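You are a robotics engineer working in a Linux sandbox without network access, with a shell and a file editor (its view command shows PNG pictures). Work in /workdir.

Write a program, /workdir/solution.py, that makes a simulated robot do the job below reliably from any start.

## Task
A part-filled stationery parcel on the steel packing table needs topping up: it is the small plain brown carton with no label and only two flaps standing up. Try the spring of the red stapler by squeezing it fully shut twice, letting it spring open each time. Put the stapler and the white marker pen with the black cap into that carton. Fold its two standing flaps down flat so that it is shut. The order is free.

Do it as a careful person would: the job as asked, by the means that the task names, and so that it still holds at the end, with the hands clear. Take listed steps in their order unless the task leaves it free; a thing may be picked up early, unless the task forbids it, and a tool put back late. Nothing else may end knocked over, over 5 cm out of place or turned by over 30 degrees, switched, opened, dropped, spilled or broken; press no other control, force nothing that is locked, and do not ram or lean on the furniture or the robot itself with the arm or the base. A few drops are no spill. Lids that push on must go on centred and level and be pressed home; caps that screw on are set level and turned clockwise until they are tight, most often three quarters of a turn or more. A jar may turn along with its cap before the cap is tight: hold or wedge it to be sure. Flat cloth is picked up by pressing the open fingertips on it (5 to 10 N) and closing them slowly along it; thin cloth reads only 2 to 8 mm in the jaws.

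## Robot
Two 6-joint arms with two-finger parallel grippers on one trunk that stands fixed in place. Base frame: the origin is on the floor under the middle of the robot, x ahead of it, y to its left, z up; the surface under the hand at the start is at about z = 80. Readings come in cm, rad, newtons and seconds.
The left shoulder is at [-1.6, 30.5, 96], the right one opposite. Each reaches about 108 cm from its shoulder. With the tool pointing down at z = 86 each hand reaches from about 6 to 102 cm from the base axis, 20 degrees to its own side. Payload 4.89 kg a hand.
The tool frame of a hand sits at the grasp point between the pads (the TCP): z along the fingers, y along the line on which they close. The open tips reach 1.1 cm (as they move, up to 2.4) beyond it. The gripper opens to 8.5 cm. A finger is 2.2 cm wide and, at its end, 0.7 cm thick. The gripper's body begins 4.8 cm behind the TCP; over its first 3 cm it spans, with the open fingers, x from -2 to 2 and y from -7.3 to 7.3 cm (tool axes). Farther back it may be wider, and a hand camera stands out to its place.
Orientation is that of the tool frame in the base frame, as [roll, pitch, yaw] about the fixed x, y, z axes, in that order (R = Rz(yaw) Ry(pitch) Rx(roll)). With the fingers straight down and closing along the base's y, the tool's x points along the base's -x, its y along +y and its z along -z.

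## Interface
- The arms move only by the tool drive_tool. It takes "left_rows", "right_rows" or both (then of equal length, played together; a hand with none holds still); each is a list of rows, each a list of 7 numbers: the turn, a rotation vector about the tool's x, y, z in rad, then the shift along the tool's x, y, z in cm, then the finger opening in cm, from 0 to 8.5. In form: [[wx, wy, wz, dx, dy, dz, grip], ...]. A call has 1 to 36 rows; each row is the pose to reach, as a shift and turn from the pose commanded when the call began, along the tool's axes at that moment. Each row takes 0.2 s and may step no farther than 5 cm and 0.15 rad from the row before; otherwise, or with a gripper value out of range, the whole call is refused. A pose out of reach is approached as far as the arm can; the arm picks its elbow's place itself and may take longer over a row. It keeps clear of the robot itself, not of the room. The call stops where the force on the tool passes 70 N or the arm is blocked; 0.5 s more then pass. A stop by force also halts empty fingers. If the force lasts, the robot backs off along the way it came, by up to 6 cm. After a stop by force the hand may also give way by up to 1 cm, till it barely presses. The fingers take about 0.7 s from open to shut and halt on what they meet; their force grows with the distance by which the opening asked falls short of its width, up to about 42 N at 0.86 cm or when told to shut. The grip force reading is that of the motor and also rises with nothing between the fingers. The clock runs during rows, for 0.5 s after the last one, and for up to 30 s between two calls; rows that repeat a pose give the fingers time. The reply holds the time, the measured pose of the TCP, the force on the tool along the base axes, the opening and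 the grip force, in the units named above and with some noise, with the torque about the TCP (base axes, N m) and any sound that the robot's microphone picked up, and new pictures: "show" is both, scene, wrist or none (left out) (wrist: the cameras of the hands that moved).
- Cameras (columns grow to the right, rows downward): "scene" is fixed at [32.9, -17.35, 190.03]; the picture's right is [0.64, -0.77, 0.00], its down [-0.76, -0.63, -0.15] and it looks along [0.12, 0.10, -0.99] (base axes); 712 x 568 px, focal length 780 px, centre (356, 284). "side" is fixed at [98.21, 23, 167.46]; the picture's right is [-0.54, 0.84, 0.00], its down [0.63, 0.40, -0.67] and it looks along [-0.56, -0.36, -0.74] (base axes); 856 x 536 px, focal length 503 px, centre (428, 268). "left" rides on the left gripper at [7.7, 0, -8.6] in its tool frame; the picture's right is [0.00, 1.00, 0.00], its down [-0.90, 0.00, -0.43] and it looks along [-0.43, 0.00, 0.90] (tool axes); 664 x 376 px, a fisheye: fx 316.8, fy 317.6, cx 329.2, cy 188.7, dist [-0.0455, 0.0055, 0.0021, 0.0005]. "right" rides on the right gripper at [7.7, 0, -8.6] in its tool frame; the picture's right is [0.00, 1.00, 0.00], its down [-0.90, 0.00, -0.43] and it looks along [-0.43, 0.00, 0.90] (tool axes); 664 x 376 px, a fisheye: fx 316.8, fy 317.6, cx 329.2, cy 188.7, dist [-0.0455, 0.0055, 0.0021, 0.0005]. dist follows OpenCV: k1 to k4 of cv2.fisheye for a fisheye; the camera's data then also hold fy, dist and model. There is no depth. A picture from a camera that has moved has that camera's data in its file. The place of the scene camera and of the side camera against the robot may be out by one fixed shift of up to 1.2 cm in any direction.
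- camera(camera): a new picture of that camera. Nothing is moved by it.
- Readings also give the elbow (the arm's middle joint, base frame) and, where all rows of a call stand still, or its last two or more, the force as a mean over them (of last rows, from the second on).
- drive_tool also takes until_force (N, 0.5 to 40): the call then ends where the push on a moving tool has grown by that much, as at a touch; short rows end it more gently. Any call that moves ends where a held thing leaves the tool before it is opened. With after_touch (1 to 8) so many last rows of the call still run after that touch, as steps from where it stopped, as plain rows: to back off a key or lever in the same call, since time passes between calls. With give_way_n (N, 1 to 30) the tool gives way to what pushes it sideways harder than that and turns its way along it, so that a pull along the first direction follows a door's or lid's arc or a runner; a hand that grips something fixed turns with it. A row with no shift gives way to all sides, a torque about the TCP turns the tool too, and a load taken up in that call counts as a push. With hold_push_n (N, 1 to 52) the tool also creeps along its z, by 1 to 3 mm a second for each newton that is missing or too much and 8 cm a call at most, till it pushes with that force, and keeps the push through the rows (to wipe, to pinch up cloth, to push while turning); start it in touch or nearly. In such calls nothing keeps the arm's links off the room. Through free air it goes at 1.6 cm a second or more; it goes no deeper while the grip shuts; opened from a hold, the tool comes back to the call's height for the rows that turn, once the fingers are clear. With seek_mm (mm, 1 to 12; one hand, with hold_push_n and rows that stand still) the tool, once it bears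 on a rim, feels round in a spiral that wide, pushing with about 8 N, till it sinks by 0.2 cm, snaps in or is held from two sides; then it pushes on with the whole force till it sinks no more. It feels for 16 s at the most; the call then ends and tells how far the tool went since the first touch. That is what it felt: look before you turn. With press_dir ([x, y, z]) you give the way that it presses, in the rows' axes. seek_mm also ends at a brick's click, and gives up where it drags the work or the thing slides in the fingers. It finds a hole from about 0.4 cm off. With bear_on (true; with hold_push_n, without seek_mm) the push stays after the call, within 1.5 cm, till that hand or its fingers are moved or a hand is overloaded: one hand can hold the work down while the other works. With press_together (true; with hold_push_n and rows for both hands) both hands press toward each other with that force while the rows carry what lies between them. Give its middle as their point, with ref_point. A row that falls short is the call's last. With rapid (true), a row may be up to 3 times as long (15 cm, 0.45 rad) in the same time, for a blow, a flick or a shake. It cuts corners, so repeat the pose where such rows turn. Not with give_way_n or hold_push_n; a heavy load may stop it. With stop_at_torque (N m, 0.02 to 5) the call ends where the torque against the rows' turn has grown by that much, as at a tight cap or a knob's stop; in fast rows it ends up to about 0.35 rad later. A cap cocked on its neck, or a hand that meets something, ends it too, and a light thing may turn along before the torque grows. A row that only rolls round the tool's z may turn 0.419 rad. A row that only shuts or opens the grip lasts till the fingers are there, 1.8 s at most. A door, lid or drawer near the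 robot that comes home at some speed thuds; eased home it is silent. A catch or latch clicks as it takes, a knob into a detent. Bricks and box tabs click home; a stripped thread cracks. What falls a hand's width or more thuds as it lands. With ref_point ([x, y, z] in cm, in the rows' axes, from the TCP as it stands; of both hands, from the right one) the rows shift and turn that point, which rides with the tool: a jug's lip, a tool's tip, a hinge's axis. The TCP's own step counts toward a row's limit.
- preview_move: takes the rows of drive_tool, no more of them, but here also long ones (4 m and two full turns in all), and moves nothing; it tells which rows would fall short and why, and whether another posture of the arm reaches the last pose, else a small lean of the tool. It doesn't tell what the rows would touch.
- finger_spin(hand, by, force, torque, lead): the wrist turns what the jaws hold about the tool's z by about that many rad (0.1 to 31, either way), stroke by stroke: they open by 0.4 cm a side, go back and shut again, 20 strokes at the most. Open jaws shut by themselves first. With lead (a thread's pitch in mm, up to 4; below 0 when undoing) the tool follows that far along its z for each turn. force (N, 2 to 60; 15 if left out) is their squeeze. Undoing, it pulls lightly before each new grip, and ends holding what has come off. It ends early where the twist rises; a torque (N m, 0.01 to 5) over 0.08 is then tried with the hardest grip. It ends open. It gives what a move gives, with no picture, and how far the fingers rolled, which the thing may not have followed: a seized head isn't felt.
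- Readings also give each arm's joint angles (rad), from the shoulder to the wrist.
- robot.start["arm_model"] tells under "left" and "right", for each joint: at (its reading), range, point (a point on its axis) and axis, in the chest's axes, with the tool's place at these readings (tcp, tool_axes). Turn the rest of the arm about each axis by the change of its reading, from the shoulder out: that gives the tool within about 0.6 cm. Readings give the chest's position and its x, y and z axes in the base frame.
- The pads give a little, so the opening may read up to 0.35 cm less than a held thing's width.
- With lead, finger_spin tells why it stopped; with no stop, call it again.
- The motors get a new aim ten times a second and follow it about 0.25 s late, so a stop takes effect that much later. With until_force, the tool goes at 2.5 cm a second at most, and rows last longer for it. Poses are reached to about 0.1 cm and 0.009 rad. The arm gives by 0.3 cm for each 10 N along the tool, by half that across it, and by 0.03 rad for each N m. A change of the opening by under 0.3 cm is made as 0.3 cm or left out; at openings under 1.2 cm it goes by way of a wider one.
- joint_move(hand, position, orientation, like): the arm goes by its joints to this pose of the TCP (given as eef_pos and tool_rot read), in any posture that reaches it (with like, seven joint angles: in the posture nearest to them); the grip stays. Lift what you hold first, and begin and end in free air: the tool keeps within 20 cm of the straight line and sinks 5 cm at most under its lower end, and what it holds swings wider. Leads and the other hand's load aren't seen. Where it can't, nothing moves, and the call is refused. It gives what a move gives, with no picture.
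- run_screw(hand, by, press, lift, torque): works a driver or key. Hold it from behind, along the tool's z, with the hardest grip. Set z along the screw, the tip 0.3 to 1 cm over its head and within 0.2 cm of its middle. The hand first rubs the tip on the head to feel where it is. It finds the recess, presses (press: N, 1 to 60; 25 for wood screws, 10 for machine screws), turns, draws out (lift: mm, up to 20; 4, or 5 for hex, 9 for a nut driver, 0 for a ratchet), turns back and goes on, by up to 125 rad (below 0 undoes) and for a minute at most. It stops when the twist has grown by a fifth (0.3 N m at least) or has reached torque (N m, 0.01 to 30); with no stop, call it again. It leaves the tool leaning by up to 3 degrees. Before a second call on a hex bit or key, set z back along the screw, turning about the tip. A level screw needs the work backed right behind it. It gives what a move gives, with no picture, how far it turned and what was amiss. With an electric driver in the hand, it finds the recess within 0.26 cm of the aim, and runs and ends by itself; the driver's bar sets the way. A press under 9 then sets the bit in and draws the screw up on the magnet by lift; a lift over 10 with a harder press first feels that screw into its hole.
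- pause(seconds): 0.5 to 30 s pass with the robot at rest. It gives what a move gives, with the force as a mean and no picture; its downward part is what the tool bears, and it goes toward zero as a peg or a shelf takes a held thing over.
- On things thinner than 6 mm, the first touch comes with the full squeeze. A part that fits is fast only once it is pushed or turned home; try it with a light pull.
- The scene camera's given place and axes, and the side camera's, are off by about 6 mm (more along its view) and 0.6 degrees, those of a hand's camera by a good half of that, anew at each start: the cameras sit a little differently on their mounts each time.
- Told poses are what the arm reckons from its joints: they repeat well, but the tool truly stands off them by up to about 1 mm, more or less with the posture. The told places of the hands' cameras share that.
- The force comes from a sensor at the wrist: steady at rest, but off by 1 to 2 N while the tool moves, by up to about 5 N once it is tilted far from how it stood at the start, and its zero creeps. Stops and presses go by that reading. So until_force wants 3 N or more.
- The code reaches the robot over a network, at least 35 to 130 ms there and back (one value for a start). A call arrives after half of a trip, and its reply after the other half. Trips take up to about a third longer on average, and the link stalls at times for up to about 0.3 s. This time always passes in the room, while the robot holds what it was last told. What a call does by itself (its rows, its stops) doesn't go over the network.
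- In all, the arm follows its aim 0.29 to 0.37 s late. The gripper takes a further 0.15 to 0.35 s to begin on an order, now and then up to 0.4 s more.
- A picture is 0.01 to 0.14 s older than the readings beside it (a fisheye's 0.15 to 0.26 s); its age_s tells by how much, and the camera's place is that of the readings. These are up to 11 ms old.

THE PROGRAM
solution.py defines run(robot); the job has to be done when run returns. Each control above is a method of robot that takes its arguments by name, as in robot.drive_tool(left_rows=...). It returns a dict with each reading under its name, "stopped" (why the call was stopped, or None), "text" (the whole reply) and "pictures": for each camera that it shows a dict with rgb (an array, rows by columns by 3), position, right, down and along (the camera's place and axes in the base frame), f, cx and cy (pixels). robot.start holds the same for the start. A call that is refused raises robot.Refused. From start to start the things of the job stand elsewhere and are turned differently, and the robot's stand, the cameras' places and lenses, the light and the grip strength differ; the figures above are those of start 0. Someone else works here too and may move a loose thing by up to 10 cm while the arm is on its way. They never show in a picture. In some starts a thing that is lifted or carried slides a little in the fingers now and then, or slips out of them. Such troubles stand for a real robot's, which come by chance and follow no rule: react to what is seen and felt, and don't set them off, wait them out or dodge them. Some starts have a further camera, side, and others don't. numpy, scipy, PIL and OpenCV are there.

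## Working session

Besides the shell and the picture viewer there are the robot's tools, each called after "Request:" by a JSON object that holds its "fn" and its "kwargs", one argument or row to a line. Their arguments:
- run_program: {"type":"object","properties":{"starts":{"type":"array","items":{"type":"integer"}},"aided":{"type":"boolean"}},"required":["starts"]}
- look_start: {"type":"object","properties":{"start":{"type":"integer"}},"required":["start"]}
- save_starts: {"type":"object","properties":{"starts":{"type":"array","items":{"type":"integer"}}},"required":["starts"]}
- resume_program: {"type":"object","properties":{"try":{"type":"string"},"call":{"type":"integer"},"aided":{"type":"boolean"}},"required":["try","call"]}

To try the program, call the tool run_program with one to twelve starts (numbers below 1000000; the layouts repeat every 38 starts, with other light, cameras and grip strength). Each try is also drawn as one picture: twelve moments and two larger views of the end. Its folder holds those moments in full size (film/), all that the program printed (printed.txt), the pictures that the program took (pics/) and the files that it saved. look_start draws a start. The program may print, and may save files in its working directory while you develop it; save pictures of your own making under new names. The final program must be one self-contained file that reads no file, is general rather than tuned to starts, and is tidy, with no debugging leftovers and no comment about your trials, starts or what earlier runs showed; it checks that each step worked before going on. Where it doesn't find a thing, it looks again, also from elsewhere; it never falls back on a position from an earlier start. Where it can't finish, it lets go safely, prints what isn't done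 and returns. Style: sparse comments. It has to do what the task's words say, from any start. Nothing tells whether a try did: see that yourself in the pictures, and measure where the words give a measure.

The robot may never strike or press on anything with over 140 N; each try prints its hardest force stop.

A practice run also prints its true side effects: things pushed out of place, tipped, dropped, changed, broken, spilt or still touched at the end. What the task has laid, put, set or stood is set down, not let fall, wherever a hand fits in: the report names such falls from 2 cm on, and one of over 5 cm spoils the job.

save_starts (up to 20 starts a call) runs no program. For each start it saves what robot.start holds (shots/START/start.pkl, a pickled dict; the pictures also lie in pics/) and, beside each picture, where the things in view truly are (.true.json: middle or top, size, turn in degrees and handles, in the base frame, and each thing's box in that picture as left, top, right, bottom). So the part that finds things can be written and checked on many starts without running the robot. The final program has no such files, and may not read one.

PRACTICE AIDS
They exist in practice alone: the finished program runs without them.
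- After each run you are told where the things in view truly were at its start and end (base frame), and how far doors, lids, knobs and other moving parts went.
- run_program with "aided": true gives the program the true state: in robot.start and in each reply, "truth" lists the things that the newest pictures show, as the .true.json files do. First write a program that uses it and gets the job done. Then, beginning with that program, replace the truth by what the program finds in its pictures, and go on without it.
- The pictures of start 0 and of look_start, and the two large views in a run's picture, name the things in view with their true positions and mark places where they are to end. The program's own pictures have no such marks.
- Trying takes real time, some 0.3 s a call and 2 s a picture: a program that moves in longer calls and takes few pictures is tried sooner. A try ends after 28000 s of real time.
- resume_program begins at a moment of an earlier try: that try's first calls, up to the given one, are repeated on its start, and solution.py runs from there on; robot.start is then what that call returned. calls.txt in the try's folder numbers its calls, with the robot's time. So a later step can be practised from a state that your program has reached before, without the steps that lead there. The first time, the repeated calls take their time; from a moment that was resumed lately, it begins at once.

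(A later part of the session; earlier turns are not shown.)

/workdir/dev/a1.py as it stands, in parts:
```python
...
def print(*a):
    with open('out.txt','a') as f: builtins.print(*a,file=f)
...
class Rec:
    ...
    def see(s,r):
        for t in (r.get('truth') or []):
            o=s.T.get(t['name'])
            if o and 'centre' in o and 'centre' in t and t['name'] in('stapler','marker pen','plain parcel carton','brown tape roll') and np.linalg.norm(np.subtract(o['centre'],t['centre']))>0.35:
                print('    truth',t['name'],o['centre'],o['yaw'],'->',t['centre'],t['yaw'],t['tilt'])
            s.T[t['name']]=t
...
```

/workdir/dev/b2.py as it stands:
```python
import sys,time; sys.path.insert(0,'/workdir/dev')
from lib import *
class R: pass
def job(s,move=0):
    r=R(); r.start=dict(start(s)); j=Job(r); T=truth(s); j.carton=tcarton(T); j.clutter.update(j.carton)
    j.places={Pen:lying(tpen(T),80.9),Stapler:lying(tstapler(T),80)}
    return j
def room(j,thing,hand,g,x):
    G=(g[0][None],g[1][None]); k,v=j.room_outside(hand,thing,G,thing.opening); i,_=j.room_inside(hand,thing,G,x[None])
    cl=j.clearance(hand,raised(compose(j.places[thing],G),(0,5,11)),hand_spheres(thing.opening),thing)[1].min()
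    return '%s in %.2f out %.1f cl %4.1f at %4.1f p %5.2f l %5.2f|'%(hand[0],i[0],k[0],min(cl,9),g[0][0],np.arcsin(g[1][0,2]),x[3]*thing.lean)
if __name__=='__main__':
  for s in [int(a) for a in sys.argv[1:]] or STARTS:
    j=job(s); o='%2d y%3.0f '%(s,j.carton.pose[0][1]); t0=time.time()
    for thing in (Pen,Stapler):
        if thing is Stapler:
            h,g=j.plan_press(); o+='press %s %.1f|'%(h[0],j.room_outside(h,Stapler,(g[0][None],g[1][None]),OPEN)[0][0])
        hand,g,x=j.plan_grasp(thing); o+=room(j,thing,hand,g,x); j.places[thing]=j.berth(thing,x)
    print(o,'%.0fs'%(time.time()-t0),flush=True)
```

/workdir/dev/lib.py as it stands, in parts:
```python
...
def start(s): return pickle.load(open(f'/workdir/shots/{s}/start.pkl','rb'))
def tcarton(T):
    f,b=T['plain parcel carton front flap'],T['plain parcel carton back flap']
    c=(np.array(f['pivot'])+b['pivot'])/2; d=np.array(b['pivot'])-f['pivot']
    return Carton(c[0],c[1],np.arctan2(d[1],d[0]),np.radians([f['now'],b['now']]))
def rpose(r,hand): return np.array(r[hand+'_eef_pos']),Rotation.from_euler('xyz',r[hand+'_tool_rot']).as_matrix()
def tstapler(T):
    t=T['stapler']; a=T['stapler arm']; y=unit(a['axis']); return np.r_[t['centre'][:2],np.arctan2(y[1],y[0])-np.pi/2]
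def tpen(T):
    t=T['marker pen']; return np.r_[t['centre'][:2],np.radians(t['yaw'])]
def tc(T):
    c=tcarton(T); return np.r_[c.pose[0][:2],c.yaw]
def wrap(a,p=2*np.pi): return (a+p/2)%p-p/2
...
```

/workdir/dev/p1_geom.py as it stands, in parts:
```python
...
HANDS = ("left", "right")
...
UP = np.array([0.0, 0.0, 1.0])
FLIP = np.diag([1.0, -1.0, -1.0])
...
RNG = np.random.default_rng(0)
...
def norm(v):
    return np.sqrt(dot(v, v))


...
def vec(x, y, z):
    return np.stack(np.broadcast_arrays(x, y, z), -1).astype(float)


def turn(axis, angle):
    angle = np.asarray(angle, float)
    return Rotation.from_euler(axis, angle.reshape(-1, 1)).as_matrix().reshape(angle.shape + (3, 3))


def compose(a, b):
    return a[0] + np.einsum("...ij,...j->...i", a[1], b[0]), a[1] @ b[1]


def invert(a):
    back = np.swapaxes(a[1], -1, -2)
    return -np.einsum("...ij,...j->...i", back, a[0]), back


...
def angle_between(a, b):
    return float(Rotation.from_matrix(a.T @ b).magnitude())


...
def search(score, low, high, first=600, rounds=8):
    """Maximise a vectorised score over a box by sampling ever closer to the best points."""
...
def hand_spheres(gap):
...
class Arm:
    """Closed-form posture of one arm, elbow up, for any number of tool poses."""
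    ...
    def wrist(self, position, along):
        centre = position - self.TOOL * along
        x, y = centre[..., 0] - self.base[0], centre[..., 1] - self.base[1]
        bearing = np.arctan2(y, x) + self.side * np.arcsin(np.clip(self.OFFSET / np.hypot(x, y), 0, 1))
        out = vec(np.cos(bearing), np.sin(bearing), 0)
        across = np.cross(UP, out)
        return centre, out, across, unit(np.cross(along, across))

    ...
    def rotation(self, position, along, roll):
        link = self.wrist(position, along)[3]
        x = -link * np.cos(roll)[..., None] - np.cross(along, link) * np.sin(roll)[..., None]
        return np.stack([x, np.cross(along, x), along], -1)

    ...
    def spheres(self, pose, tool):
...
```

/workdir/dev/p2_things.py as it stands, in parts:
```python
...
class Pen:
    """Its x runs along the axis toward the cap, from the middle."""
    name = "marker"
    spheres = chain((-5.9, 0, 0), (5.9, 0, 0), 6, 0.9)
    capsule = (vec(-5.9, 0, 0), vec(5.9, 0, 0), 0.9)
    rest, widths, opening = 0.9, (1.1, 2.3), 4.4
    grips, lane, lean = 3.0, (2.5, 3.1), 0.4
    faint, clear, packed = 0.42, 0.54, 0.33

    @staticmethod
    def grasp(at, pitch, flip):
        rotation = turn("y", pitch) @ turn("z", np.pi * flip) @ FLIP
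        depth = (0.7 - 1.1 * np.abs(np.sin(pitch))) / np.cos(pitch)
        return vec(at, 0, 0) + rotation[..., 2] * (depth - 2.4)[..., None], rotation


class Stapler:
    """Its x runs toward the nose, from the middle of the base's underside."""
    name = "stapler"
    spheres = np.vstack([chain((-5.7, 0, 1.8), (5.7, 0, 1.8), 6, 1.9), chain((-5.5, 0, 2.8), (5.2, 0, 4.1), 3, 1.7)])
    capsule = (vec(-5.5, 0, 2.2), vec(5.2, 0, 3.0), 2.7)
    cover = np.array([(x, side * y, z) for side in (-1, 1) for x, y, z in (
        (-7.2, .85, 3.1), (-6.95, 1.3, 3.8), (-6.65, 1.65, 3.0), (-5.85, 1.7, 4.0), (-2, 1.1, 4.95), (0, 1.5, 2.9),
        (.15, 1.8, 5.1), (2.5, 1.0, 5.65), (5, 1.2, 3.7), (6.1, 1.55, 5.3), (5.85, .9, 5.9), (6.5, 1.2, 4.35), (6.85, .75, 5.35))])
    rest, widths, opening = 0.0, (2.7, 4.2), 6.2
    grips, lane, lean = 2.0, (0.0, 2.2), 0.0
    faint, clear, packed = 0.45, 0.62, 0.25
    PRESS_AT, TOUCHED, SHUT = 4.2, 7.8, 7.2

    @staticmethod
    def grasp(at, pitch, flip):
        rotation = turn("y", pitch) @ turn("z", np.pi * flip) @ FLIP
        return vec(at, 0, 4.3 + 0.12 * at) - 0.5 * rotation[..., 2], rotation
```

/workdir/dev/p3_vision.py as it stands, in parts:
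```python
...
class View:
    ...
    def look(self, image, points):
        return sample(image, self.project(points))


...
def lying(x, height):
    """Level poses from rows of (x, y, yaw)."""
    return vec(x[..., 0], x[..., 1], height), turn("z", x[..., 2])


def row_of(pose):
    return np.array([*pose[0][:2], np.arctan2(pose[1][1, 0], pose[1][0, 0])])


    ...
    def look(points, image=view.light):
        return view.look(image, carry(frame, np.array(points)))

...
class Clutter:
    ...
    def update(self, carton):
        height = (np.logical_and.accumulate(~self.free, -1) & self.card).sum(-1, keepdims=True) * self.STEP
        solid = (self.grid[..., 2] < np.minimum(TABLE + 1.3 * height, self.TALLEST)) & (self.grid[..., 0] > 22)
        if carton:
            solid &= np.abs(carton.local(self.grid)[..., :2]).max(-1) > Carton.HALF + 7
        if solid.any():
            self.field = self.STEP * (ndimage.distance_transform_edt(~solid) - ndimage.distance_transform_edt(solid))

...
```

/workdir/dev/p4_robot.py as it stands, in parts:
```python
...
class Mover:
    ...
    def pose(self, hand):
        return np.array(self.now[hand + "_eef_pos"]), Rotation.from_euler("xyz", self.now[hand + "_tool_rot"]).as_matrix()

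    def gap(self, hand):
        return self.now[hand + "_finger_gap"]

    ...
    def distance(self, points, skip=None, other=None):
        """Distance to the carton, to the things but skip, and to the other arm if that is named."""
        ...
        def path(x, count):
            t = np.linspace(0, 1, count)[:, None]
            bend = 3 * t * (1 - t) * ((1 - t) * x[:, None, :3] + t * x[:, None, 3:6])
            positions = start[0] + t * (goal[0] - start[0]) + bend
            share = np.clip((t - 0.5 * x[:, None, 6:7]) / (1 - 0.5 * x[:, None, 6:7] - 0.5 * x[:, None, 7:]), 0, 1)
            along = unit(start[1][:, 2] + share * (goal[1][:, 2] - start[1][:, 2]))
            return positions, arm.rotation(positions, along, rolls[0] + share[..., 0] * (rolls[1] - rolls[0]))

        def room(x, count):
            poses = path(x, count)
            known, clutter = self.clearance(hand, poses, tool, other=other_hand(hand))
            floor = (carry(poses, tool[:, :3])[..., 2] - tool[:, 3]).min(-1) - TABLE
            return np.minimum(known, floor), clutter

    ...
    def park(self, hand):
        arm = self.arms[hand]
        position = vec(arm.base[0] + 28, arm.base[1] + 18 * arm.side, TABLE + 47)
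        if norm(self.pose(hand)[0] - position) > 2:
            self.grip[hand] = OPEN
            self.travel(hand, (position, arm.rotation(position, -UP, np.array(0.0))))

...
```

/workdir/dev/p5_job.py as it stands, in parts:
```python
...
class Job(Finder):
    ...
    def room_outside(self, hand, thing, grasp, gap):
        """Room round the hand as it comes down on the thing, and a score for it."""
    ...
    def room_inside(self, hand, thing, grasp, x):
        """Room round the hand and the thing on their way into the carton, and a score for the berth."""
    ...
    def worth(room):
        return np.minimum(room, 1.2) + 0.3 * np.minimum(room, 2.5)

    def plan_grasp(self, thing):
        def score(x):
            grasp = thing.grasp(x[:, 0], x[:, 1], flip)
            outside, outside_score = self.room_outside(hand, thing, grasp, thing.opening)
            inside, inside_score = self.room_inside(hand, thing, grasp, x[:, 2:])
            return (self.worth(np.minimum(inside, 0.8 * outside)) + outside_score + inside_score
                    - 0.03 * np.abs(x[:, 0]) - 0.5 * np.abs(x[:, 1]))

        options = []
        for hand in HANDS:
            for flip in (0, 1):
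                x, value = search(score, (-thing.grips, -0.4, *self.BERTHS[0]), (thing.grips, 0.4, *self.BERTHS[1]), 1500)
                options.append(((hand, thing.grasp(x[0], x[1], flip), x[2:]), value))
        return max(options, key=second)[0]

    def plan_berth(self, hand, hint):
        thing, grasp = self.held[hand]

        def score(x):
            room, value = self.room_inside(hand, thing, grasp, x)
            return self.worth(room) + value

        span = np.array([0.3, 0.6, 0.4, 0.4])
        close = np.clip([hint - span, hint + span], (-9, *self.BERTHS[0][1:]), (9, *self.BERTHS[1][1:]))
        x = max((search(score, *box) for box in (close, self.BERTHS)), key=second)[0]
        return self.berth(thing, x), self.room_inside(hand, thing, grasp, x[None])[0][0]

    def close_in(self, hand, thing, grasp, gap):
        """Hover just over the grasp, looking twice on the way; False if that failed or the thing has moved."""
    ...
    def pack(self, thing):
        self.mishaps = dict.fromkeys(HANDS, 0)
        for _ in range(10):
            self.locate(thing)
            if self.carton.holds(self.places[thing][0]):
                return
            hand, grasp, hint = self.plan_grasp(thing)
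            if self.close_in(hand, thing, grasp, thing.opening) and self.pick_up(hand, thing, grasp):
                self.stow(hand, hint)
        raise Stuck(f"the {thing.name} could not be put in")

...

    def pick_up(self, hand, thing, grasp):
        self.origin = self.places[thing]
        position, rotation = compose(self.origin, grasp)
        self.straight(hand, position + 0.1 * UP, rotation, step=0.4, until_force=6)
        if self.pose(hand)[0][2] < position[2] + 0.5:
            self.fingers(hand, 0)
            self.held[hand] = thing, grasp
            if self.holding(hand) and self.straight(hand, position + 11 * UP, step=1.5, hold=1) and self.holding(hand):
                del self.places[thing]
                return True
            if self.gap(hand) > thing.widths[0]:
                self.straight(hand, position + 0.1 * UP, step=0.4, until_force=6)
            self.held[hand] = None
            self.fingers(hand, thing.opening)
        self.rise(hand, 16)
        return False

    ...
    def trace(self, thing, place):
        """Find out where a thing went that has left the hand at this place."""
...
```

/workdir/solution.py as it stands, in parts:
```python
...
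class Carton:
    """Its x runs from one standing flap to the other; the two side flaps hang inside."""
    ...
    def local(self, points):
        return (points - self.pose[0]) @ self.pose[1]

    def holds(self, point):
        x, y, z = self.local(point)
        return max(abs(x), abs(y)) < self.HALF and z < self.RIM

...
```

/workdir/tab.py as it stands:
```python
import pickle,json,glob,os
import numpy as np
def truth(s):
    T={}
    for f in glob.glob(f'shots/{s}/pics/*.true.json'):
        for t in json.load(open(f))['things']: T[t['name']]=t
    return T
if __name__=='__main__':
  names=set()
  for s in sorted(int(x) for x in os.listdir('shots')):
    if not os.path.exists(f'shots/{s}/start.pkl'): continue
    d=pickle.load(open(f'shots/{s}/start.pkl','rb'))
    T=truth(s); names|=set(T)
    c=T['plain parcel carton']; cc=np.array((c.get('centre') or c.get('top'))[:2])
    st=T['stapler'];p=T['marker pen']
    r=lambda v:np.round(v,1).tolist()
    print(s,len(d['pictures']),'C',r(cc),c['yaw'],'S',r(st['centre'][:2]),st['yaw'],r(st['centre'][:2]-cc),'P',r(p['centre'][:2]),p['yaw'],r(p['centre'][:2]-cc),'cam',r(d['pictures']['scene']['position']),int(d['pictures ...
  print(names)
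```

```bash
cd /workdir; python3 - <<'E'
s=open('dev/p2_things.py').read()
s=s.replace('''    def grasp(at, pitch, flip):
        rotation = turn("y", pitch) @ turn("z", np.pi * flip) @ FLIP
        depth = (0.7 - 1.1 * np.abs(np.sin(pitch))) / np.cos(pitch)
''','''    def grasp(at, pitch, tilt, flip):
        rotation = turn("y", pitch) @ turn("z", np.pi * flip) @ FLIP
        depth = (0.7 - 1.1 * np.abs(np.sin(pitch)) - 1.7 * np.abs(tilt)) / np.cos(pitch)
''').replace('''    def grasp(at, pitch, flip):
        rotation = turn("y", pitch) @ turn("z", np.pi * flip) @ FLIP
        return vec(at, 0, 4.3''','''    def grasp(at, pitch, tilt, flip):
        rotation = turn("y", pitch) @ turn("z", np.pi * flip) @ FLIP
        return vec(at, 0, 4.3''')
s=s.replace("grips, lane, lean = 3.0, (2.5, 3.1), 0.4","grips, tilt, lane, lean = 3.0, 0.22, (2.5, 3.1), 0.4").replace("grips, lane, lean = 2.0, (0.0, 2.2), 0.0","grips, tilt, lane, lean = 2.0, 0.0, (0.0, 2.2), 0.0")
open('dev/p2_things.py','w').write(s)
s=open('dev/p5_job.py').read()
a=s.index("    def plan_grasp"); b=s.index("    def plan_berth")
s=s[:a]+'''    def plan_grasp(self, thing):
        """The hand, its pose on the thing as it lies and as it is carried, and a berth that suits them."""
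        def grasps(x):
            tilt = x[..., 2] * thing.tilt
            grasp = thing.grasp(x[..., 0] * thing.grips, x[..., 1], tilt, flip)
            return compose((np.zeros(3), turn("x", tilt)), grasp), grasp

        def score(x):
            approach, grasp = grasps(x)
            outside, outside_score = self.room_outside(hand, thing, approach, thing.opening)
            inside, inside_score = self.room_inside(hand, thing, grasp, x[:, 3:])
            strain = np.abs(x[:, :3]) @ (0.08, 0.5, 1.5 * thing.tilt)
            return self.worth(np.minimum(inside, 0.8 * outside)) + outside_score + inside_score - strain

        options = []
        for hand in HANDS:
            for flip in (0, 1):
                x, value = search(score, (-1, -0.4, -1, *self.BERTHS[0]), (1, 0.4, 1, *self.BERTHS[1]), 3000, 16)
                options.append(((hand, *grasps(x), x[3:]), value))
        return max(options, key=second)[0]

'''+s[b:]
s=s.replace('''            hand, grasp, hint = self.plan_grasp(thing)
            if self.close_in(hand, thing, grasp, thing.opening) and self.pick_up(hand, thing, grasp):
''','''            hand, approach, grasp, hint = self.plan_grasp(thing)
            if self.close_in(hand, thing, approach, thing.opening) and self.pick_up(hand, thing, approach, grasp):
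''')
s=s.replace('''    def pick_up(self, hand, thing, grasp):
        self.origin = self.places[thing]
        position, rotation = compose(self.origin, grasp)
''','''    def pick_up(self, hand, thing, approach, grasp):
        position, rotation = compose(self.places[thing], approach)
        self.origin = compose((position, rotation), invert(grasp))
''')
open('dev/p5_job.py','w').write(s)
s=open('dev/b2.py').read()
s=s.replace("def room(j,thing,hand,g,x):\n    G=(g[0][None],g[1][None]); k,v=j.room_outside(hand,thing,G,thing.opening); i,_=j.room_inside(hand,thing,G,x[None])","def room(j,thing,hand,a,g,x):\n    G=(a[0][None],a[1][None]); k,v=j.room_outside(hand,thing,G,thing.opening); i,_=j.room_inside(hand,thing,(g[0][None],g[1][None]),x[None])")
s=s.replace("l %5.2f|'%","t %5.2f l %5.2f|'%").replace("np.arcsin(g[1][0,2]),","np.arcsin(g[1][0,2]),angle_between(a[1],g[1]),").replace("hand,g,x=j.plan_grasp(thing); o+=room(j,thing,hand,g,x)","hand,a,g,x=j.plan_grasp(thing); o+=room(j,thing,hand,a,g,x)")
open('dev/b2.py','w').write(s)
E
(python3 dev/b2.py 13 36 19 7 > /tmp/o1 &  python3 dev/b2.py 4 16 20 27 > /tmp/o2; wait); cat /tmp/o1 /tmp/o2
cat > dev/trace.py <<'E'


# DEV tracing
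import builtins, time, pickle, functools
np.set_printoptions(precision=2, suppress=True, linewidth=200)
_depth = [0]; _job = [None]; _log = []
def log(*a):
    with open('out.txt', 'a') as f: builtins.print(' ' * _depth[0] + ' '.join(str(x) for x in a), file=f)
def short(v):
    if isinstance(v, type): return v.name
    if isinstance(v, (bool, np.bool_, str, type(None), int)): return str(v)
    if isinstance(v, (float, np.floating)): return '%.2f' % v
    if isinstance(v, np.ndarray): return str(v) if v.ndim == 1 else ('' if v.ndim else '%.2f' % v)
    if isinstance(v, (tuple, list)): return '(' + ' '.join(filter(None, map(short, v[:5]))) + ')'
    return ''
def traced(name, f, method, enter):
    @functools.wraps(f)
    def g(*a, **k):
        args = ' '.join(filter(None, map(short, a[1:] if method else a)))
        if enter: log('>', name, args, 't=%.0f' % _job[0].now['t'])
        _depth[0] += enter
        try: r = f(*a, **k)
        finally: _depth[0] -= enter
        if enter: log('<', name, short(r))
        elif name not in ('straight', 'travel', 'follow') or not r: log(name, args, '=', short(r))
        return r
    return g
for n in 'find confirm find_inside pack try_spring close_in pick_up stow let_go_inside lost trace put_back shut_carton fold withdraw'.split():
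    if hasattr(Job, n): setattr(Job, n, traced(n, getattr(Job, n), True, True))
for n in 'merge still_there carton_still_there plan_grasp plan_berth plan_press touch_cover press_shut push travel straight'.split():
    setattr(Job, n, traced(n, getattr(Job, n), True, False))
for n in 'refit fit_flaps lid_opening packed fit_carton'.split(): globals()[n] = traced(n, globals()[n], False, False)
class Rec:
    def __init__(s, robot): s.r = robot; s.start = robot.start; s.Refused = robot.Refused; s.T = {}; s.last = robot.start; s.see(robot.start)
    def see(s, r):
        for t in (r.get('truth') or []):
            o = s.T.get(t['name'])
            if o and 'centre' in o and t['name'] in ('stapler', 'marker pen', 'plain parcel carton', 'brown tape roll') and np.linalg.norm(np.subtract(o['centre'], t['centre'])) > 0.35:
                log('# truth', t['name'], o['centre'], o['yaw'], '->', t['centre'], t['yaw'], t['tilt'])
            s.T[t['name']] = t
    def pause(s, **k): s.last = s.r.pause(**k); return s.last
    def drive_tool(s, **k):
        r = s.last = s.r.drive_tool(**k); h = 'left' if 'left_rows' in k else 'right'
        ex = [l for l in r['text'].splitlines() if not l.startswith(('t:', 'left_', 'right_', 'chest', 'left joints', 'right joints'))]
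        if ex or r['stopped']: log('! t=%.0f' % r['t'], h, r[h + '_eef_pos'], r[h + '_contact_force'], r[h + '_finger_gap'], [e[:90] for e in ex])
        return r
    def camera(s, camera):
        r = s.r.camera(camera=camera); s.see(r)
        p = dict(r['pictures'][camera]); p['rgb'] = cv2.imencode('.png', p['rgb'])[1]; p['truth'] = dict(s.T); p['cam'] = camera; p['tag'] = str(len(_log))
        p['read'] = {k: v for k, v in s.last.items() if k not in ('pictures', 'truth', 'text', 'arm_model')}
        log('pic', len(_log), camera, p['read'].get(camera + '_eef_pos', '')); _log.append(p); return r
_init = Job.__init__
def _init2(s, robot): _job[0] = s; _init(s, robot)
Job.__init__ = _init2
_run = run
def run(robot):
    try: _run(Rec(robot))
    finally:
        j = _job[0]
        if j.carton: log('END carton', row_of(j.carton.pose), j.carton.roll, {k: v for k, v in j.errors.items() if v.any()}, 'cpu %.0f' % time.process_time())
        pickle.dump(_log, open('log.pkl', 'wb'))
E
cat > dev/mk.sh <<'E'
cd /workdir/dev; cat p1_geom.py p2_things.py p3_vision.py p4_robot.py p5_job.py $1 > ../solution.py; python3 -c "import ast;ast.parse(open('/workdir/solution.py').read())"; wc -l ../solution.py
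E
sh dev/mk.sh trace.py
```

```text
13 y-22 l in 1.12 out 1.4 cl  4.7 at  0.2 p -0.20 t  0.22 l -0.20|press l 12.4|r in 1.19 out 2.2 cl  9.0 at  1.5 p  0.40 t  0.00 l -0.00| 6s
36 y-38 r in 0.63 out 2.4 cl  9.0 at  1.5 p  0.40 t  0.16 l  0.04|press l 11.4|r in 0.71 out 0.9 cl  9.0 at  0.3 p -0.25 t  0.00 l  0.00| 6s
19 y-19 l in 0.94 out 6.6 cl  3.7 at -1.6 p -0.09 t  0.01 l  0.20|press l 3.0|l in 1.13 out 1.4 cl  8.1 at  2.0 p -0.01 t  0.00 l -0.00| 6s
 7 y-34 l in 1.09 out 4.3 cl  7.7 at -1.0 p -0.23 t  0.00 l -0.33|press l 15.6|r in 0.75 out 2.5 cl  9.0 at -0.2 p -0.39 t  0.00 l -0.00| 5s
 4 y-37 l in 1.04 out 1.3 cl  8.2 at  0.7 p  0.25 t  0.01 l  0.33|press l 18.0|r in 1.33 out 5.0 cl  7.1 at  1.9 p  0.07 t  0.00 l -0.00| 6s
16 y-39 l in 0.83 out 8.3 cl  9.0 at -2.2 p -0.37 t  0.00 l  0.38|press l 13.0|r in 0.81 out 2.0 cl  9.0 at  0.2 p -0.23 t  0.00 l  0.00| 6s
20 y -9 l in 1.34 out 2.7 cl  9.0 at -1.0 p -0.10 t  0.00 l  0.23|press l 18.0|l in 1.12 out 17.7 cl  9.0 at  0.3 p -0.07 t  0.00 l  0.00| 6s
27 y-13 l in 1.06 out 16.3 cl  3.0 at -0.3 p -0.32 t  0.15 l -0.28|press l 5.2|l in 1.20 out 7.0 cl  8.5 at  1.9 p  0.12 t  0.00 l  0.00| 6s
1235 ../solution.py
```

Request:
{"fn": "run_program", "kwargs": {
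  "starts": [13,26,36],
  "aided": true
}}

```text
start 13: the program crashed; ended at 8 s after 4 calls; force stops 0; side effects: none; picture: runs/008_start13/film.png
truly, at the start (base frame, cm): stapler arm middle [42.1, 11.3, 84.1], turned to -0.0 degrees (shut 0.0, open 9.0); stapler middle [42.0, 11.3, 81.6], turned 19.0 degrees; plain parcel carton top [50.7, -21.9, 80.6], turned -86.0 degrees; marker pen middle [50.2, -4.8, 80.9], turned 9.0 degrees; plain parcel carton front flap middle [41.2, -22.6, 104.8], turned to 1.7 degrees (shut 90.0, open -10.0); plain parcel carton back flap middle [60.0, -21.2, 104.8], turned to 3.4 degrees (shut 90.0, open -10.0); long parcel carton left flap middle [48.2, -60.4, 104.9], turned to 1.4 degrees (shut 90.0, open -10.0); plain parcel carton right flap middle [51.4, -30.4, 95.6], turned to 168.0 degrees (shut 90.0, open -10.0); long parcel carton front flap middle [37.8, -70.0, 104.7], turned to -10.0 degrees (shut 90.0, open -10.0); long parcel carton back flap middle [59.7, -68.2, 104.8], turned to -7.0 degrees (shut 90.0, open -10.0); plain parcel carton left flap middle [50.0, -13.4, 95.6], turned to 168.0 degrees (shut 90.0, open -10.0); long parcel carton right flap middle [49.6, -77.9, 104.9], turned to 0.0 degrees (shut 90.0, open -10.0)
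truly, at the end (base frame, cm): stapler arm middle [42.1, 11.3, 84.1], turned to -0.0 degrees (shut 0.0, open 9.0); stapler middle [42.0, 11.3, 81.6], turned 19.0 degrees; marker pen middle [50.2, -4.8, 80.9], turned 9.0 degrees; plain parcel carton front flap middle [41.2, -22.6, 104.8], turned to 1.7 degrees (shut 90.0, open -10.0); plain parcel carton back flap middle [60.0, -21.2, 104.8], turned to 3.4 degrees (shut 90.0, open -10.0); long parcel carton front flap middle [37.8, -70.0, 104.7], turned to -10.0 degrees (shut 90.0, open -10.0); long parcel carton left flap middle [48.2, -60.4, 104.9], turned to 1.4 degrees (shut 90.0, open -10.0); long parcel carton right flap middle [49.6, -77.9, 104.9], turned to 0.0 degrees (shut 90.0, open -10.0); long parcel carton back flap middle [59.7, -68.2, 104.8], turned to -7.0 degrees (shut 90.0, open -10.0); long parcel carton middle [48.9, -69.1, 90.1], turned -85.0 degrees
truly, parts that move: stapler arm turns from 0 (shut) to 9 (open) degrees: -0 at the start, -0 to -0 on the way, -0 at the end; plain parcel carton front flap turns from 90 (shut) to -10 (open) degrees: 1.7 at the start, 1.7 to 1.7 on the way, 1.7 at the end; plain parcel carton back flap turns from 90 (shut) to -10 (open) degrees: 3.4 at the start, 3.4 to 3.4 on the way, 3.4 at the end; long parcel carton left flap turns from 90 (shut) to -10 (open) degrees: 1.4 at the start, 1.4 to 1.4 on the way, 1.4 at the end; plain parcel carton right flap turns from 90 (shut) to -10 (open) degrees: 168 at the start, 168 to 168 on the way, 168 at the end; long parcel carton front flap turns from 90 (shut) to -10 (open) degrees: -10 at the start, -10 to -10 on the way, -10 at the end; long parcel carton back flap turns from 90 (shut) to -10 (open) degrees: -7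 at the start, -7 to -7 on the way, -7 at the end; plain parcel carton left flap turns from 90 (shut) to -10 (open) degrees: 168 at the start, 168 to 168 on the way, 168 at the end
Traceback (most recent call last):
  File "solution.py", line 1231, in run
    try: _run(Rec(robot))
         ~~~~^^^^^^^^^^^^
  File "solution.py", line 1171, in run
    step()
    ~~~~^^
  File "solution.py", line 875, in work
    self.locate(thing)
    ~~~~~~~~~~~^^^^^^^
  File "solution.py", line 894, in locate
    if thing not in self.places and not self.find(thing):
                                        ~~~~~~~~~^^^^^^^
  File "solution.py", line 1196, in g
    try: r = f(*a, **k)
             ~^^^^^^^^^
  File "solution.py", line 824, in find
    if any(self.confirm(thing, guess) for guess in guesses[:2]):
       ~~~^^^^^^^^^^^^^^^^^^^^^^^^^^^^^^^^^^^^^^^^^^^^^^^^^^^^^
  File "solution.py", line 824, in <genexpr>
    if any(self.confirm(thing, guess) for guess in guesses[:2]):
           ~~~~~~~~~~~~^^^^^^^^^^^^^^
  File "solution.py", line 1196, in g
    try: r = f(*a, **k)
             ~^^^^^^^^^
  File "solution.py", line 805, in confirm
    return self.confirm_carton(guess)
           ~~~~~~~~~~~~~~~~~~~^^^^^^^
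  File "solution.py", line 788, in confirm_carton
    hand, views = self.look_twice(guess, 44)
                  ~~~~~~~~~~~~~~~^^^^^^^^^^^
  File "solution.py", line 769, in look_twice
    rotations = arm.rotation(centres, -UP, np.array(roll)[None])
  File "solution.py", line 133, in rotation
    return np.stack([x, np.cross(along, x), along], -1)
           ~~~~~~~~^^^^^^^^^^^^^^^^^^^^^^^^^^^^^^^^^^^^
ValueError: all input arrays must have the same shape

start 26: the program crashed; ended at 9 s after 3 calls; force stops 0; side effects: none; picture: runs/008_start26/film.png
truly, at the start (base frame, cm): stapler arm middle [31.5, 40.8, 84.1], turned to -0.0 degrees (shut 0.0, open 9.0); stapler middle [31.5, 40.7, 81.6], turned 73.0 degrees; plain parcel carton top [45.7, -4.4, 80.6], turned -86.0 degrees; marker pen middle [54.1, 31.3, 80.9], turned 109.0 degrees; plain parcel carton front flap middle [36.2, -5.1, 104.8], turned to 1.7 degrees (shut 90.0, open -10.0); plain parcel carton back flap middle [55.0, -3.7, 104.8], turned to 3.4 degrees (shut 90.0, open -10.0); plain parcel carton right flap middle [46.4, -12.9, 95.6], turned to 168.0 degrees (shut 90.0, open -10.0); plain parcel carton left flap middle [45.0, 4.1, 95.6], turned to 168.0 degrees (shut 90.0, open -10.0); plain parcel carton middle [45.7, -4.4, 90.1], turned -86.0 degrees; rice cracker case front flap middle [78.0, 4.4, 106.8], turned to 97.2 degrees (shut 90.0, open -10.0); brown tape roll middle [45.7, -4.4, 83.1], turned -90.0 degrees; long parcel carton left flap middle [43.2, -42.9, 104.9], turned to 1.4 degrees (shut 90.0, open -10.0); rice cracker case right flap middle [90.4, -7.2, 114.2], turned to 26.9 degrees (shut 90.0, open -10.0)
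truly, at the end (base frame, cm): stapler arm middle [31.5, 40.8, 84.1], turned to -0.0 degrees (shut 0.0, open 9.0); stapler middle [31.5, 40.7, 81.6], turned 73.0 degrees; plain parcel carton top [45.7, -4.4, 80.6], turned -86.0 degrees; marker pen middle [54.1, 31.3, 80.9], turned 109.0 degrees; plain parcel carton front flap middle [36.2, -5.1, 104.8], turned to 1.7 degrees (shut 90.0, open -10.0); plain parcel carton back flap middle [55.0, -3.7, 104.8], turned to 3.4 degrees (shut 90.0, open -10.0); long parcel carton front flap middle [32.8, -52.5, 104.7], turned to -10.0 degrees (shut 90.0, open -10.0); long parcel carton right flap middle [44.6, -60.4, 104.9], turned to 0.0 degrees (shut 90.0, open -10.0); long parcel carton left flap middle [43.2, -42.9, 104.9], turned to 1.4 degrees (shut 90.0, open -10.0); long parcel carton back flap middle [54.7, -50.7, 104.8], turned to -7.0 degrees (shut 90.0, open -10.0); long parcel carton middle [43.9, -51.6, 90.1], turned -85.0 degrees; custard puff case front flap middle [75.2, -63.7, 109.4], turned to 99.0 degrees (shut 90.0, open -10.0)
truly, parts that move: stapler arm turns from 0 (shut) to 9 (open) degrees: -0 at the start, -0 to -0 on the way, -0 at the end; plain parcel carton front flap turns from 90 (shut) to -10 (open) degrees: 1.7 at the start, 1.7 to 1.7 on the way, 1.7 at the end; plain parcel carton back flap turns from 90 (shut) to -10 (open) degrees: 3.4 at the start, 3.4 to 3.4 on the way, 3.4 at the end; plain parcel carton right flap turns from 90 (shut) to -10 (open) degrees: 168 at the start, 168 to 168 on the way, 168 at the end; plain parcel carton left flap turns from 90 (shut) to -10 (open) degrees: 168 at the start, 168 to 168 on the way, 168 at the end; rice cracker case front flap turns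 from 90 (shut) to -10 (open) degrees: 97.2 at the start, 97.2 to 97.2 on the way, 97.2 at the end; long parcel carton left flap turns from 90 (shut) to -10 (open) degrees: 1.4 at the start, 1.4 to 1.4 on the way, 1.4 at the end; rice cracker case right flap turns from 90 (shut) to -10 (open) degrees: 26.9 at the start, 26.9 to 26.9 on the way, 26.9 at the end
Traceback (most recent call last):
  File "solution.py", line 1231, in run
    try: _run(Rec(robot))
         ~~~~^^^^^^^^^^^^
  File "solution.py", line 1171, in run
    step()
    ~~~~^^
  File "solution.py", line 875, in work
    self.locate(thing)
    ~~~~~~~~~~~^^^^^^^
  File "solution.py", line 894, in locate
    if thing not in self.places and not self.find(thing):
                                        ~~~~~~~~~^^^^^^^
  File "solution.py", line 1196, in g
    try: r = f(*a, **k)
             ~^^^^^^^^^
  File "solution.py", line 822, in find
    for view in self.viewpoints():
                ~~~~~~~~~~~~~~~^^
  File "solution.py", line 751, in viewpoints
    self.overview = [self.view(camera) for camera in self.fixed]
                     ~~~~~~~~~^^^^^^^^
  File "solution.py", line 744, in view
    return self.take_in(camera, self.robot.camera(camera=camera)["pictures"][camera])
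                                ~~~~~~~~~~~~~~~~~^^^^^^^^^^^^^^^
  File "solution.py", line 1222, in camera
    r = s.r.camera(camera=camera); s.see(r)
                                   ~~~~~^^^
  File "solution.py", line 1212, in see
    if o and 'centre' in o and t['name'] in ('stapler', 'marker pen', 'plain parcel carton', 'brown tape roll') and np.linalg.norm(np.subtract(o['centre'], t['centre'])) > 0.35:
                                                                                                                                                            ~^^^^^^^^^^
KeyError: 'centre'

start 36: the program crashed; ended at 8 s after 3 calls; force stops 0; side effects: none; picture: runs/008_start36/film.png
truly, at the start (base frame, cm): stapler arm middle [45.8, -10.7, 84.1], turned to -0.0 degrees (shut 0.0, open 9.0); stapler middle [45.8, -10.6, 81.6], turned -87.0 degrees; plain parcel carton top [50.7, -37.5, 80.6], turned -86.0 degrees; marker pen middle [54.5, -9.3, 80.9], turned -92.0 degrees; plain parcel carton front flap middle [41.2, -38.2, 104.8], turned to 1.7 degrees (shut 90.0, open -10.0); plain parcel carton back flap middle [60.0, -36.8, 104.8], turned to 3.4 degrees (shut 90.0, open -10.0); plain parcel carton right flap middle [51.3, -46.0, 95.6], turned to 168.0 degrees (shut 90.0, open -10.0); long parcel carton left flap middle [48.2, -76.0, 104.9], turned to 1.4 degrees (shut 90.0, open -10.0); plain parcel carton left flap middle [50.0, -29.0, 95.6], turned to 168.0 degrees (shut 90.0, open -10.0); long parcel carton front flap middle [37.8, -85.6, 104.7], turned to -10.0 degrees (shut 90.0, open -10.0); long parcel carton back flap middle [59.7, -83.8, 104.8], turned to -7.0 degrees (shut 90.0, open -10.0); plain parcel carton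 middle [50.7, -37.5, 90.1], turned -86.0 degrees; custard puff case front flap middle [80.2, -68.7, 109.4], turned to 99.0 degrees (shut 90.0, open -10.0)
truly, at the end (base frame, cm): stapler arm middle [45.8, -10.7, 84.1], turned to -0.0 degrees (shut 0.0, open 9.0); stapler middle [45.8, -10.6, 81.6], turned -87.0 degrees; plain parcel carton top [50.7, -37.5, 80.6], turned -86.0 degrees; marker pen middle [54.5, -9.3, 80.9], turned -92.0 degrees; plain parcel carton front flap middle [41.2, -38.2, 104.8], turned to 1.7 degrees (shut 90.0, open -10.0); plain parcel carton back flap middle [60.0, -36.8, 104.8], turned to 3.4 degrees (shut 90.0, open -10.0); long parcel carton left flap middle [48.2, -76.0, 104.9], turned to 1.4 degrees (shut 90.0, open -10.0); long parcel carton front flap middle [37.8, -85.6, 104.7], turned to -10.0 degrees (shut 90.0, open -10.0); plain parcel carton right flap middle [51.3, -46.0, 95.6], turned to 168.0 degrees (shut 90.0, open -10.0); long parcel carton back flap middle [59.7, -83.8, 104.8], turned to -7.0 degrees (shut 90.0, open -10.0); long parcel carton right flap middle [49.6, -93.5, 104.9], turned to 0.0 degrees (shut 90.0, open -10.0)
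truly, parts that move: stapler arm turns from 0 (shut) to 9 (open) degrees: -0 at the start, -0 to -0 on the way, -0 at the end; plain parcel carton front flap turns from 90 (shut) to -10 (open) degrees: 1.7 at the start, 1.7 to 1.7 on the way, 1.7 at the end; plain parcel carton back flap turns from 90 (shut) to -10 (open) degrees: 3.4 at the start, 3.4 to 3.4 on the way, 3.4 at the end; plain parcel carton right flap turns from 90 (shut) to -10 (open) degrees: 168 at the start, 168 to 168 on the way, 168 at the end; long parcel carton left flap turns from 90 (shut) to -10 (open) degrees: 1.4 at the start, 1.4 to 1.4 on the way, 1.4 at the end; plain parcel carton left flap turns from 90 (shut) to -10 (open) degrees: 168 at the start, 168 to 168 on the way, 168 at the end; long parcel carton front flap turns from 90 (shut) to -10 (open) degrees: -10 at the start, -10 to -10 on the way, -10 at the end; long parcel carton back flap turns from 90 (shut) to -10 (open) degrees: -7 at the start, -7 to -7 on the way, -7 at the end
Traceback (most recent call last):
  File "solution.py", line 1231, in run
    try: _run(Rec(robot))
         ~~~~^^^^^^^^^^^^
  File "solution.py", line 1171, in run
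    step()
    ~~~~^^
  File "solution.py", line 875, in work
    self.locate(thing)
    ~~~~~~~~~~~^^^^^^^
  File "solution.py", line 894, in locate
    if thing not in self.places and not self.find(thing):
                                        ~~~~~~~~~^^^^^^^
  File "solution.py", line 1196, in g
    try: r = f(*a, **k)
             ~^^^^^^^^^
  File "solution.py", line 822, in find
    for view in self.viewpoints():
                ~~~~~~~~~~~~~~~^^
  File "solution.py", line 751, in viewpoints
    self.overview = [self.view(camera) for camera in self.fixed]
                     ~~~~~~~~~^^^^^^^^
  File "solution.py", line 744, in view
    return self.take_in(camera, self.robot.camera(camera=camera)["pictures"][camera])
                                ~~~~~~~~~~~~~~~~~^^^^^^^^^^^^^^^
  File "solution.py", line 1222, in camera
    r = s.r.camera(camera=camera); s.see(r)
                                   ~~~~~^^^
  File "solution.py", line 1212, in see
    if o and 'centre' in o and t['name'] in ('stapler', 'marker pen', 'plain parcel carton', 'brown tape roll') and np.linalg.norm(np.subtract(o['centre'], t['centre'])) > 0.35:
                                                                                                                                                            ~^^^^^^^^^^
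KeyError: 'centre'
```

```bash
cd /workdir; wc -l dev/p?_*.py; grep -c . dev/p3_vision.py; grep -n "^def \|^class " dev/p3_vision.py | awk '{print $2}' | cut -d'(' -f1 | sort | uniq -d
python3 - <<'E'
s=open('dev/p1_geom.py').read()
s=s.replace('''        link = self.wrist(position, along)[3]
        x = -link * np.cos(roll)[..., None] - np.cross(along, link) * np.sin(roll)[..., None]
        return np.stack([x, np.cross(along, x), along], -1)''','''        link = self.wrist(position, along)[3]
        x = -link * np.cos(roll)[..., None] - np.cross(along, link) * np.sin(roll)[..., None]
        return np.stack(np.broadcast_arrays(x, np.cross(along, x), along), -1)''')
open('dev/p1_geom.py','w').write(s)
s=open('dev/p4_robot.py').read()
s=s.replace("np.array(roll)[None]","roll").replace("np.array(0.0)","0.0")
open('dev/p4_robot.py','w').write(s)
s=open('dev/trace.py').read()
s=s.replace("if o and 'centre' in o and t['name']","if o and 'centre' in o and 'centre' in t and t['name']")
open('dev/trace.py','w').write(s)
E
cat > dev/mock.py <<'E'
"""Kinematic mock with stubbed vision: exercises the control flow of solution.py. usage: mock.py start scenario..."""
import sys,os,pickle,runpy; sys.path.insert(0,'/workdir'); sys.path.insert(0,'/workdir/dev')
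import numpy as np
from tab import truth
import lib
s=int(sys.argv[1]); SC=set(sys.argv[2:]); os.chdir('/workdir'); st=lib.start(s); T=truth(s)
src=open('/workdir/solution.py').read(); body,_,tr=src.partition('# DEV tracing')
G={}; exec(compile(body,'solution.py','exec'),G); globals().update({k:v for k,v in G.items() if not k.startswith('__')})
c0=lib.tcarton(T); W=dict(carton=Carton(*lib.tc(T),c0.flaps)); P={Pen:lying(lib.tpen(T),80.9),Stapler:lying(lib.tstapler(T),80)}
class Refused(Exception): pass
def once(k):
    if k in SC: SC.discard(k); print('EVENT',k); return True
class Robot:
    Refused=Refused
    def __init__(s):
        s.start=st; s.pose={h:lib.rpose(st,h) for h in HANDS}; s.gap=dict.fromkeys(HANDS,8.5); s.held=dict.fromkeys(HANDS); s.t=0; s.presses=0; s.down=False; s.calls=0; s.pics=0; s.minroom=9; s.arms={h:Arm(st,h) for h in HANDS}
    def force(s,h):
        p=compose(invert(P[Stapler]),s.pose[h])[0]
        if s.gap[h]>0.5 or abs(p[0]-4.2)>2 or abs(p[1])>1.5: return 0,0
        f=max(0,8.3-p[2])*3.5+max(0,6.77-p[2])*27
        if (f>6)!=s.down: s.down=f>6; s.presses+=s.down
        return f,f*0.03
    def read(s,stopped=None):
        r=dict(t=s.t,stopped=stopped,text=stopped or '',pictures={}); s.calls+=1
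        for h in HANDS:
            f,g=s.force(h); r[h+'_eef_pos']=(s.pose[h][0]+g*UP).round(2).tolist(); r[h+'_tool_rot']=Rotation.from_matrix(s.pose[h][1]).as_euler('xyz').tolist(); r[h+'_finger_gap']=s.gap[h]; r[h+'_contact_force']=[0,0,f]
        return r
    def pause(s,seconds): s.t+=seconds; return s.read()
    def drop(s,h):
        th=s.held[h][0]; s.held[h]=None; x=row_of(P[th]); inside=W['carton'].holds(vec(x[0],x[1],85)); P[th]=lying(x,80+th.rest+5.6*inside)
    def drive_tool(s,left_rows=None,right_rows=None,until_force=None):
        h='left' if left_rows else 'right'; rows=np.array(left_rows or right_rows); assert 1<=len(rows)<=36; base=last=s.pose[h]; s.t+=.5
        for row in rows:
            p=compose(base,(row[3:6],Rotation.from_rotvec(row[:3]).as_matrix())); s.t+=.2
            assert norm(p[0]-last[0])<=5 and angle_between(p[1],last[1])<=.15 and 0<=row[6]<=8.5,row
            pts,rad,spare=s.arms[h].spheres(p,hand_spheres(s.gap[h]))
            if spare<-1: print('UNREACHABLE',h,p[0],spare); return s.read('blocked')
            if s.gap[h]>0.5 and W['carton'].flaps.max()<1: s.minroom=min(s.minroom,(W['carton'].distance(pts)-rad).min())
            if s.held[h] and W['carton'].holds(p[0]) and p[0][2]<last[0][2] and p[0][2]<95 and ('block' in SC or once('block1')): return s.read('force')
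            s.pose[h]=last=p
            for th in P:
                d=norm(P[th][0]-p[0])
                if d<12 and once('move'+th.name): P[th]=lying(row_of(P[th])+[4,6,1],80+th.rest)
                if d<4 and once('late'+th.name): P[th]=lying(row_of(P[th])+[4,6,1],80+th.rest)
                if d<12 and once('far'+th.name): P[th]=lying(row_of(P[th])+[-3,25,1],80+th.rest)
            if s.held[h]:
                th,ins=s.held[h]; P[th]=compose(p,ins); a=norm(P[th][0][:2]-W['carton'].pose[0][:2]); z=P[th][0][2]
                if a<16 and once('carton'): W['carton']=Carton(*(row_of(W['carton'].pose)+[3,-4,.2]),W['carton'].flaps)
                if row[6]>s.gap[h]: s.drop(h); s.gap[h]=row[6]
                elif (z>83 and once('slip'+th.name)) or (z>96 and a>16 and once('fall'+th.name)) or (a<5 and z<98 and once('in'+th.name)):
                    s.drop(h); s.gap[h]=0; return s.read('held thing left the tool')
            else:
                old,s.gap[h]=s.gap[h],row[6]
                for th in P:
                    q=compose(invert(P[th]),p)[0]; w=np.mean(th.widths)
                    if old>w>row[6] and abs(q[0])<6 and abs(q[1])<1.5 and q[2]<6: s.held[h]=(th,compose(invert(p),P[th])); s.gap[h]=w
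                q=W['carton'].local(p[0])
                if s.gap[h]==0 and q[2]<22.5 and 1<abs(q[0])<7 and abs(q[1])<7 and not once('flap'): W['carton'].flaps[int(q[0]>0)]=np.pi/2
        return s.read()
    def camera(s,camera):
        p=dict(st['pictures'][camera]); s.pics+=1
        if camera in HANDS:
            p['rgb']=np.full((376,664,3),128,np.uint8); q,R=s.pose[camera]; p['position']=q+R@[7.7,0,-8.6]
            for k,v in(('right',(0,1,0)),('down',(-.9,0,-.43)),('along',(-.43,0,.9))): p[k]=R@v
        r=s.read(); r['pictures']={camera:p}; return r
def true(th): return row_of(W['carton'].pose if th is Carton else P[th])
def vis(v,th):
    x=true(th); return np.isfinite(v.look(v.light,vec(x[0],x[1],82))) and not (v.fisheye is None and 'blind' in SC) and 'gone'+th.name not in SC and (th is Carton or not W['carton'].holds(P[th][0]))
N=lambda k:RNG.normal(size=3)*[k,k,.01]
G['spot']=lambda v,th:[true(th)+N(.3 if v.fisheye is not None else 1)+[0,0,np.pi*(th is Stapler and 'wrongway' in SC)]] if vis(v,th) else []
def refit_(v,th,g):
    x=true(th)+N(.1); x[2]=g[2]+lib.wrap(x[2]-g[2],np.pi); fl=abs(lib.wrap(x[2]-true(th)[2]))>1
    return (x,0.9+0.02*(fl==('wrongway' in SC and th is Stapler))) if vis(v,th) and norm(x[:2]-g[:2])<2.5 and abs(x[2]-g[2])<.3 else (g,.1)
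G['refit']=refit_
G['fit_carton']=lambda v,g,*a:(true(Carton)+N(.1),.9,.5)
G['fit_roll']=lambda v,g:(true(Carton)[:2]+N(.1)[:2],.7)
G['fit_flaps']=lambda *a:list(W['carton'].flaps)
G['packed']=lambda v,th,c:(P[th],.6) if W['carton'].holds(P[th][0]) and 'hidden' not in SC else (None,0)
G['lid_opening']=lambda v,c:0.2 if W['carton'].flaps.min()>1.5 else 8
if tr: exec(compile(tr,'trace.py','exec'),G)
os.makedirs('/tmp/mock%d'%os.getpid(),exist_ok=True); os.chdir('/tmp/mock%d'%os.getpid()); r=Robot(); G['run'](r)
print(s,sys.argv[2:],'presses',r.presses,'in',[bool(W['carton'].holds(P[t][0])) for t in P],'flaps',W['carton'].flaps.round(1),'t %.0f calls %d pics %d room %.1f'%(r.t,r.calls,r.pics,r.minroom),'held' if any(r.held.values()) else '',os.getcwd())
E
sh dev/mk.sh trace.py; time python3 dev/mock.py 13
```

```text
  158 dev/p1_geom.py
   69 dev/p2_things.py
  345 dev/p3_vision.py
  289 dev/p4_robot.py
  313 dev/p5_job.py
 1174 total
264
1235 ../solution.py
Done.
13 [] presses 2 in [True, True] flaps [1.6 1.6] t 202 calls 90 pics 20 room 0.7  /tmp/mock3234
real	0m10.320s
user	0m9.956s
sys	0m0.556s
```

```bash
cd /workdir; cat > dev/scen.sh <<'E'
cd /workdir
printf '%s\n' "0 movemarker movestapler" "26 latemarker latestapler" "36 farmarker farstapler" "1 slipmarker slipstapler" "3 fallmarker fallstapler" "7 inmarker instapler" "8 carton" "9 block1" "10 block" "11 blind" "12 wrongway" "14 hidden" "15 flap" "16 gonemarker" "17 gonecarton" | xargs -P2 -L1 sh -c 'python3 dev/mock.py "$@" 2>&1 | grep -v EVENT | tail -4 | tr "\n" " " | cut -c1-330; echo' _
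E
time sh dev/scen.sh
```

```text
Done. 0 ['movemarker', 'movestapler'] presses 2 in [True, True] flaps [1.6 1.6] t 254 calls 119 pics 29 room 1.2  /tmp/mock3257 

Done. 26 ['latemarker', 'latestapler'] presses 2 in [True, True] flaps [1.6 1.6] t 236 calls 104 pics 23 room 1.4  /tmp/mock3260 

Done. 36 ['farmarker', 'farstapler'] presses 2 in [True, True] flaps [1.6 1.6] t 240 calls 109 pics 27 room 1.1  /tmp/mock3272 

Done. 1 ['slipmarker', 'slipstapler'] presses 2 in [True, True] flaps [1.6 1.6] t 232 calls 109 pics 24 room 1.3  /tmp/mock3280 

Done. 7 ['inmarker', 'instapler'] presses 2 in [True, True] flaps [1.6 1.6] t 230 calls 98 pics 22 room 1.8  /tmp/mock3296 

Done. 3 ['fallmarker', 'fallstapler'] presses 2 in [True, True] flaps [1.6 1.6] t 288 calls 130 pics 32 room 1.1  /tmp/mock3288 

Done. 8 ['carton'] presses 2 in [True, True] flaps [1.6 1.6] t 212 calls 93 pics 21 room 1.0  /tmp/mock3305 

Done. 9 ['block1'] presses 2 in [True, True] flaps [1.6 1.6] t 214 calls 97 pics 21 room 1.0  /tmp/mock3314 

Done. 11 ['blind'] presses 2 in [True, True] flaps [1.6 1.6] t 224 calls 103 pics 27 room 1.1  /tmp/mock3330 

Done. 12 ['wrongway'] presses 2 in [True, True] flaps [1.6 1.6] t 221 calls 100 pics 22 room 0.8  /tmp/mock3338 

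Done. 14 ['hidden'] presses 2 in [True, True] flaps [1.6 1.6] t 325 calls 148 pics 42 room 0.9  /tmp/mock3346 

Done. 15 ['flap'] presses 2 in [True, True] flaps [1.6 1.6] t 208 calls 92 pics 20 room 1.2  /tmp/mock3354 

Trouble: the marker was not found Not done: squeeze the stapler twice, pack the marker, pack the stapler, fold the flaps shut 16 ['gonemarker'] presses 0 in [False, False] flaps [0.  0.1] t 52 calls 26 pics 11 room 9.0  /tmp/mock3362 

Trouble: the carton was not found Not done: squeeze the stapler twice, pack the marker, pack the stapler, fold the flaps shut 17 ['gonecarton'] presses 0 in [False, False] flaps [0.  0.1] t 35 calls 18 pics 7 room 9.0  /tmp/mock3370 

Trouble: the marker could not be put in Not done: squeeze the stapler twice, pack the marker, pack the stapler, fold the flaps shut 10 ['block'] presses 0 in [False, False] flaps [0.  0.1] t 839 calls 333 pics 68 room 0.1  /tmp/mock3322 

real	1m59.699s
user	3m29.939s
sys	0m7.266s
```

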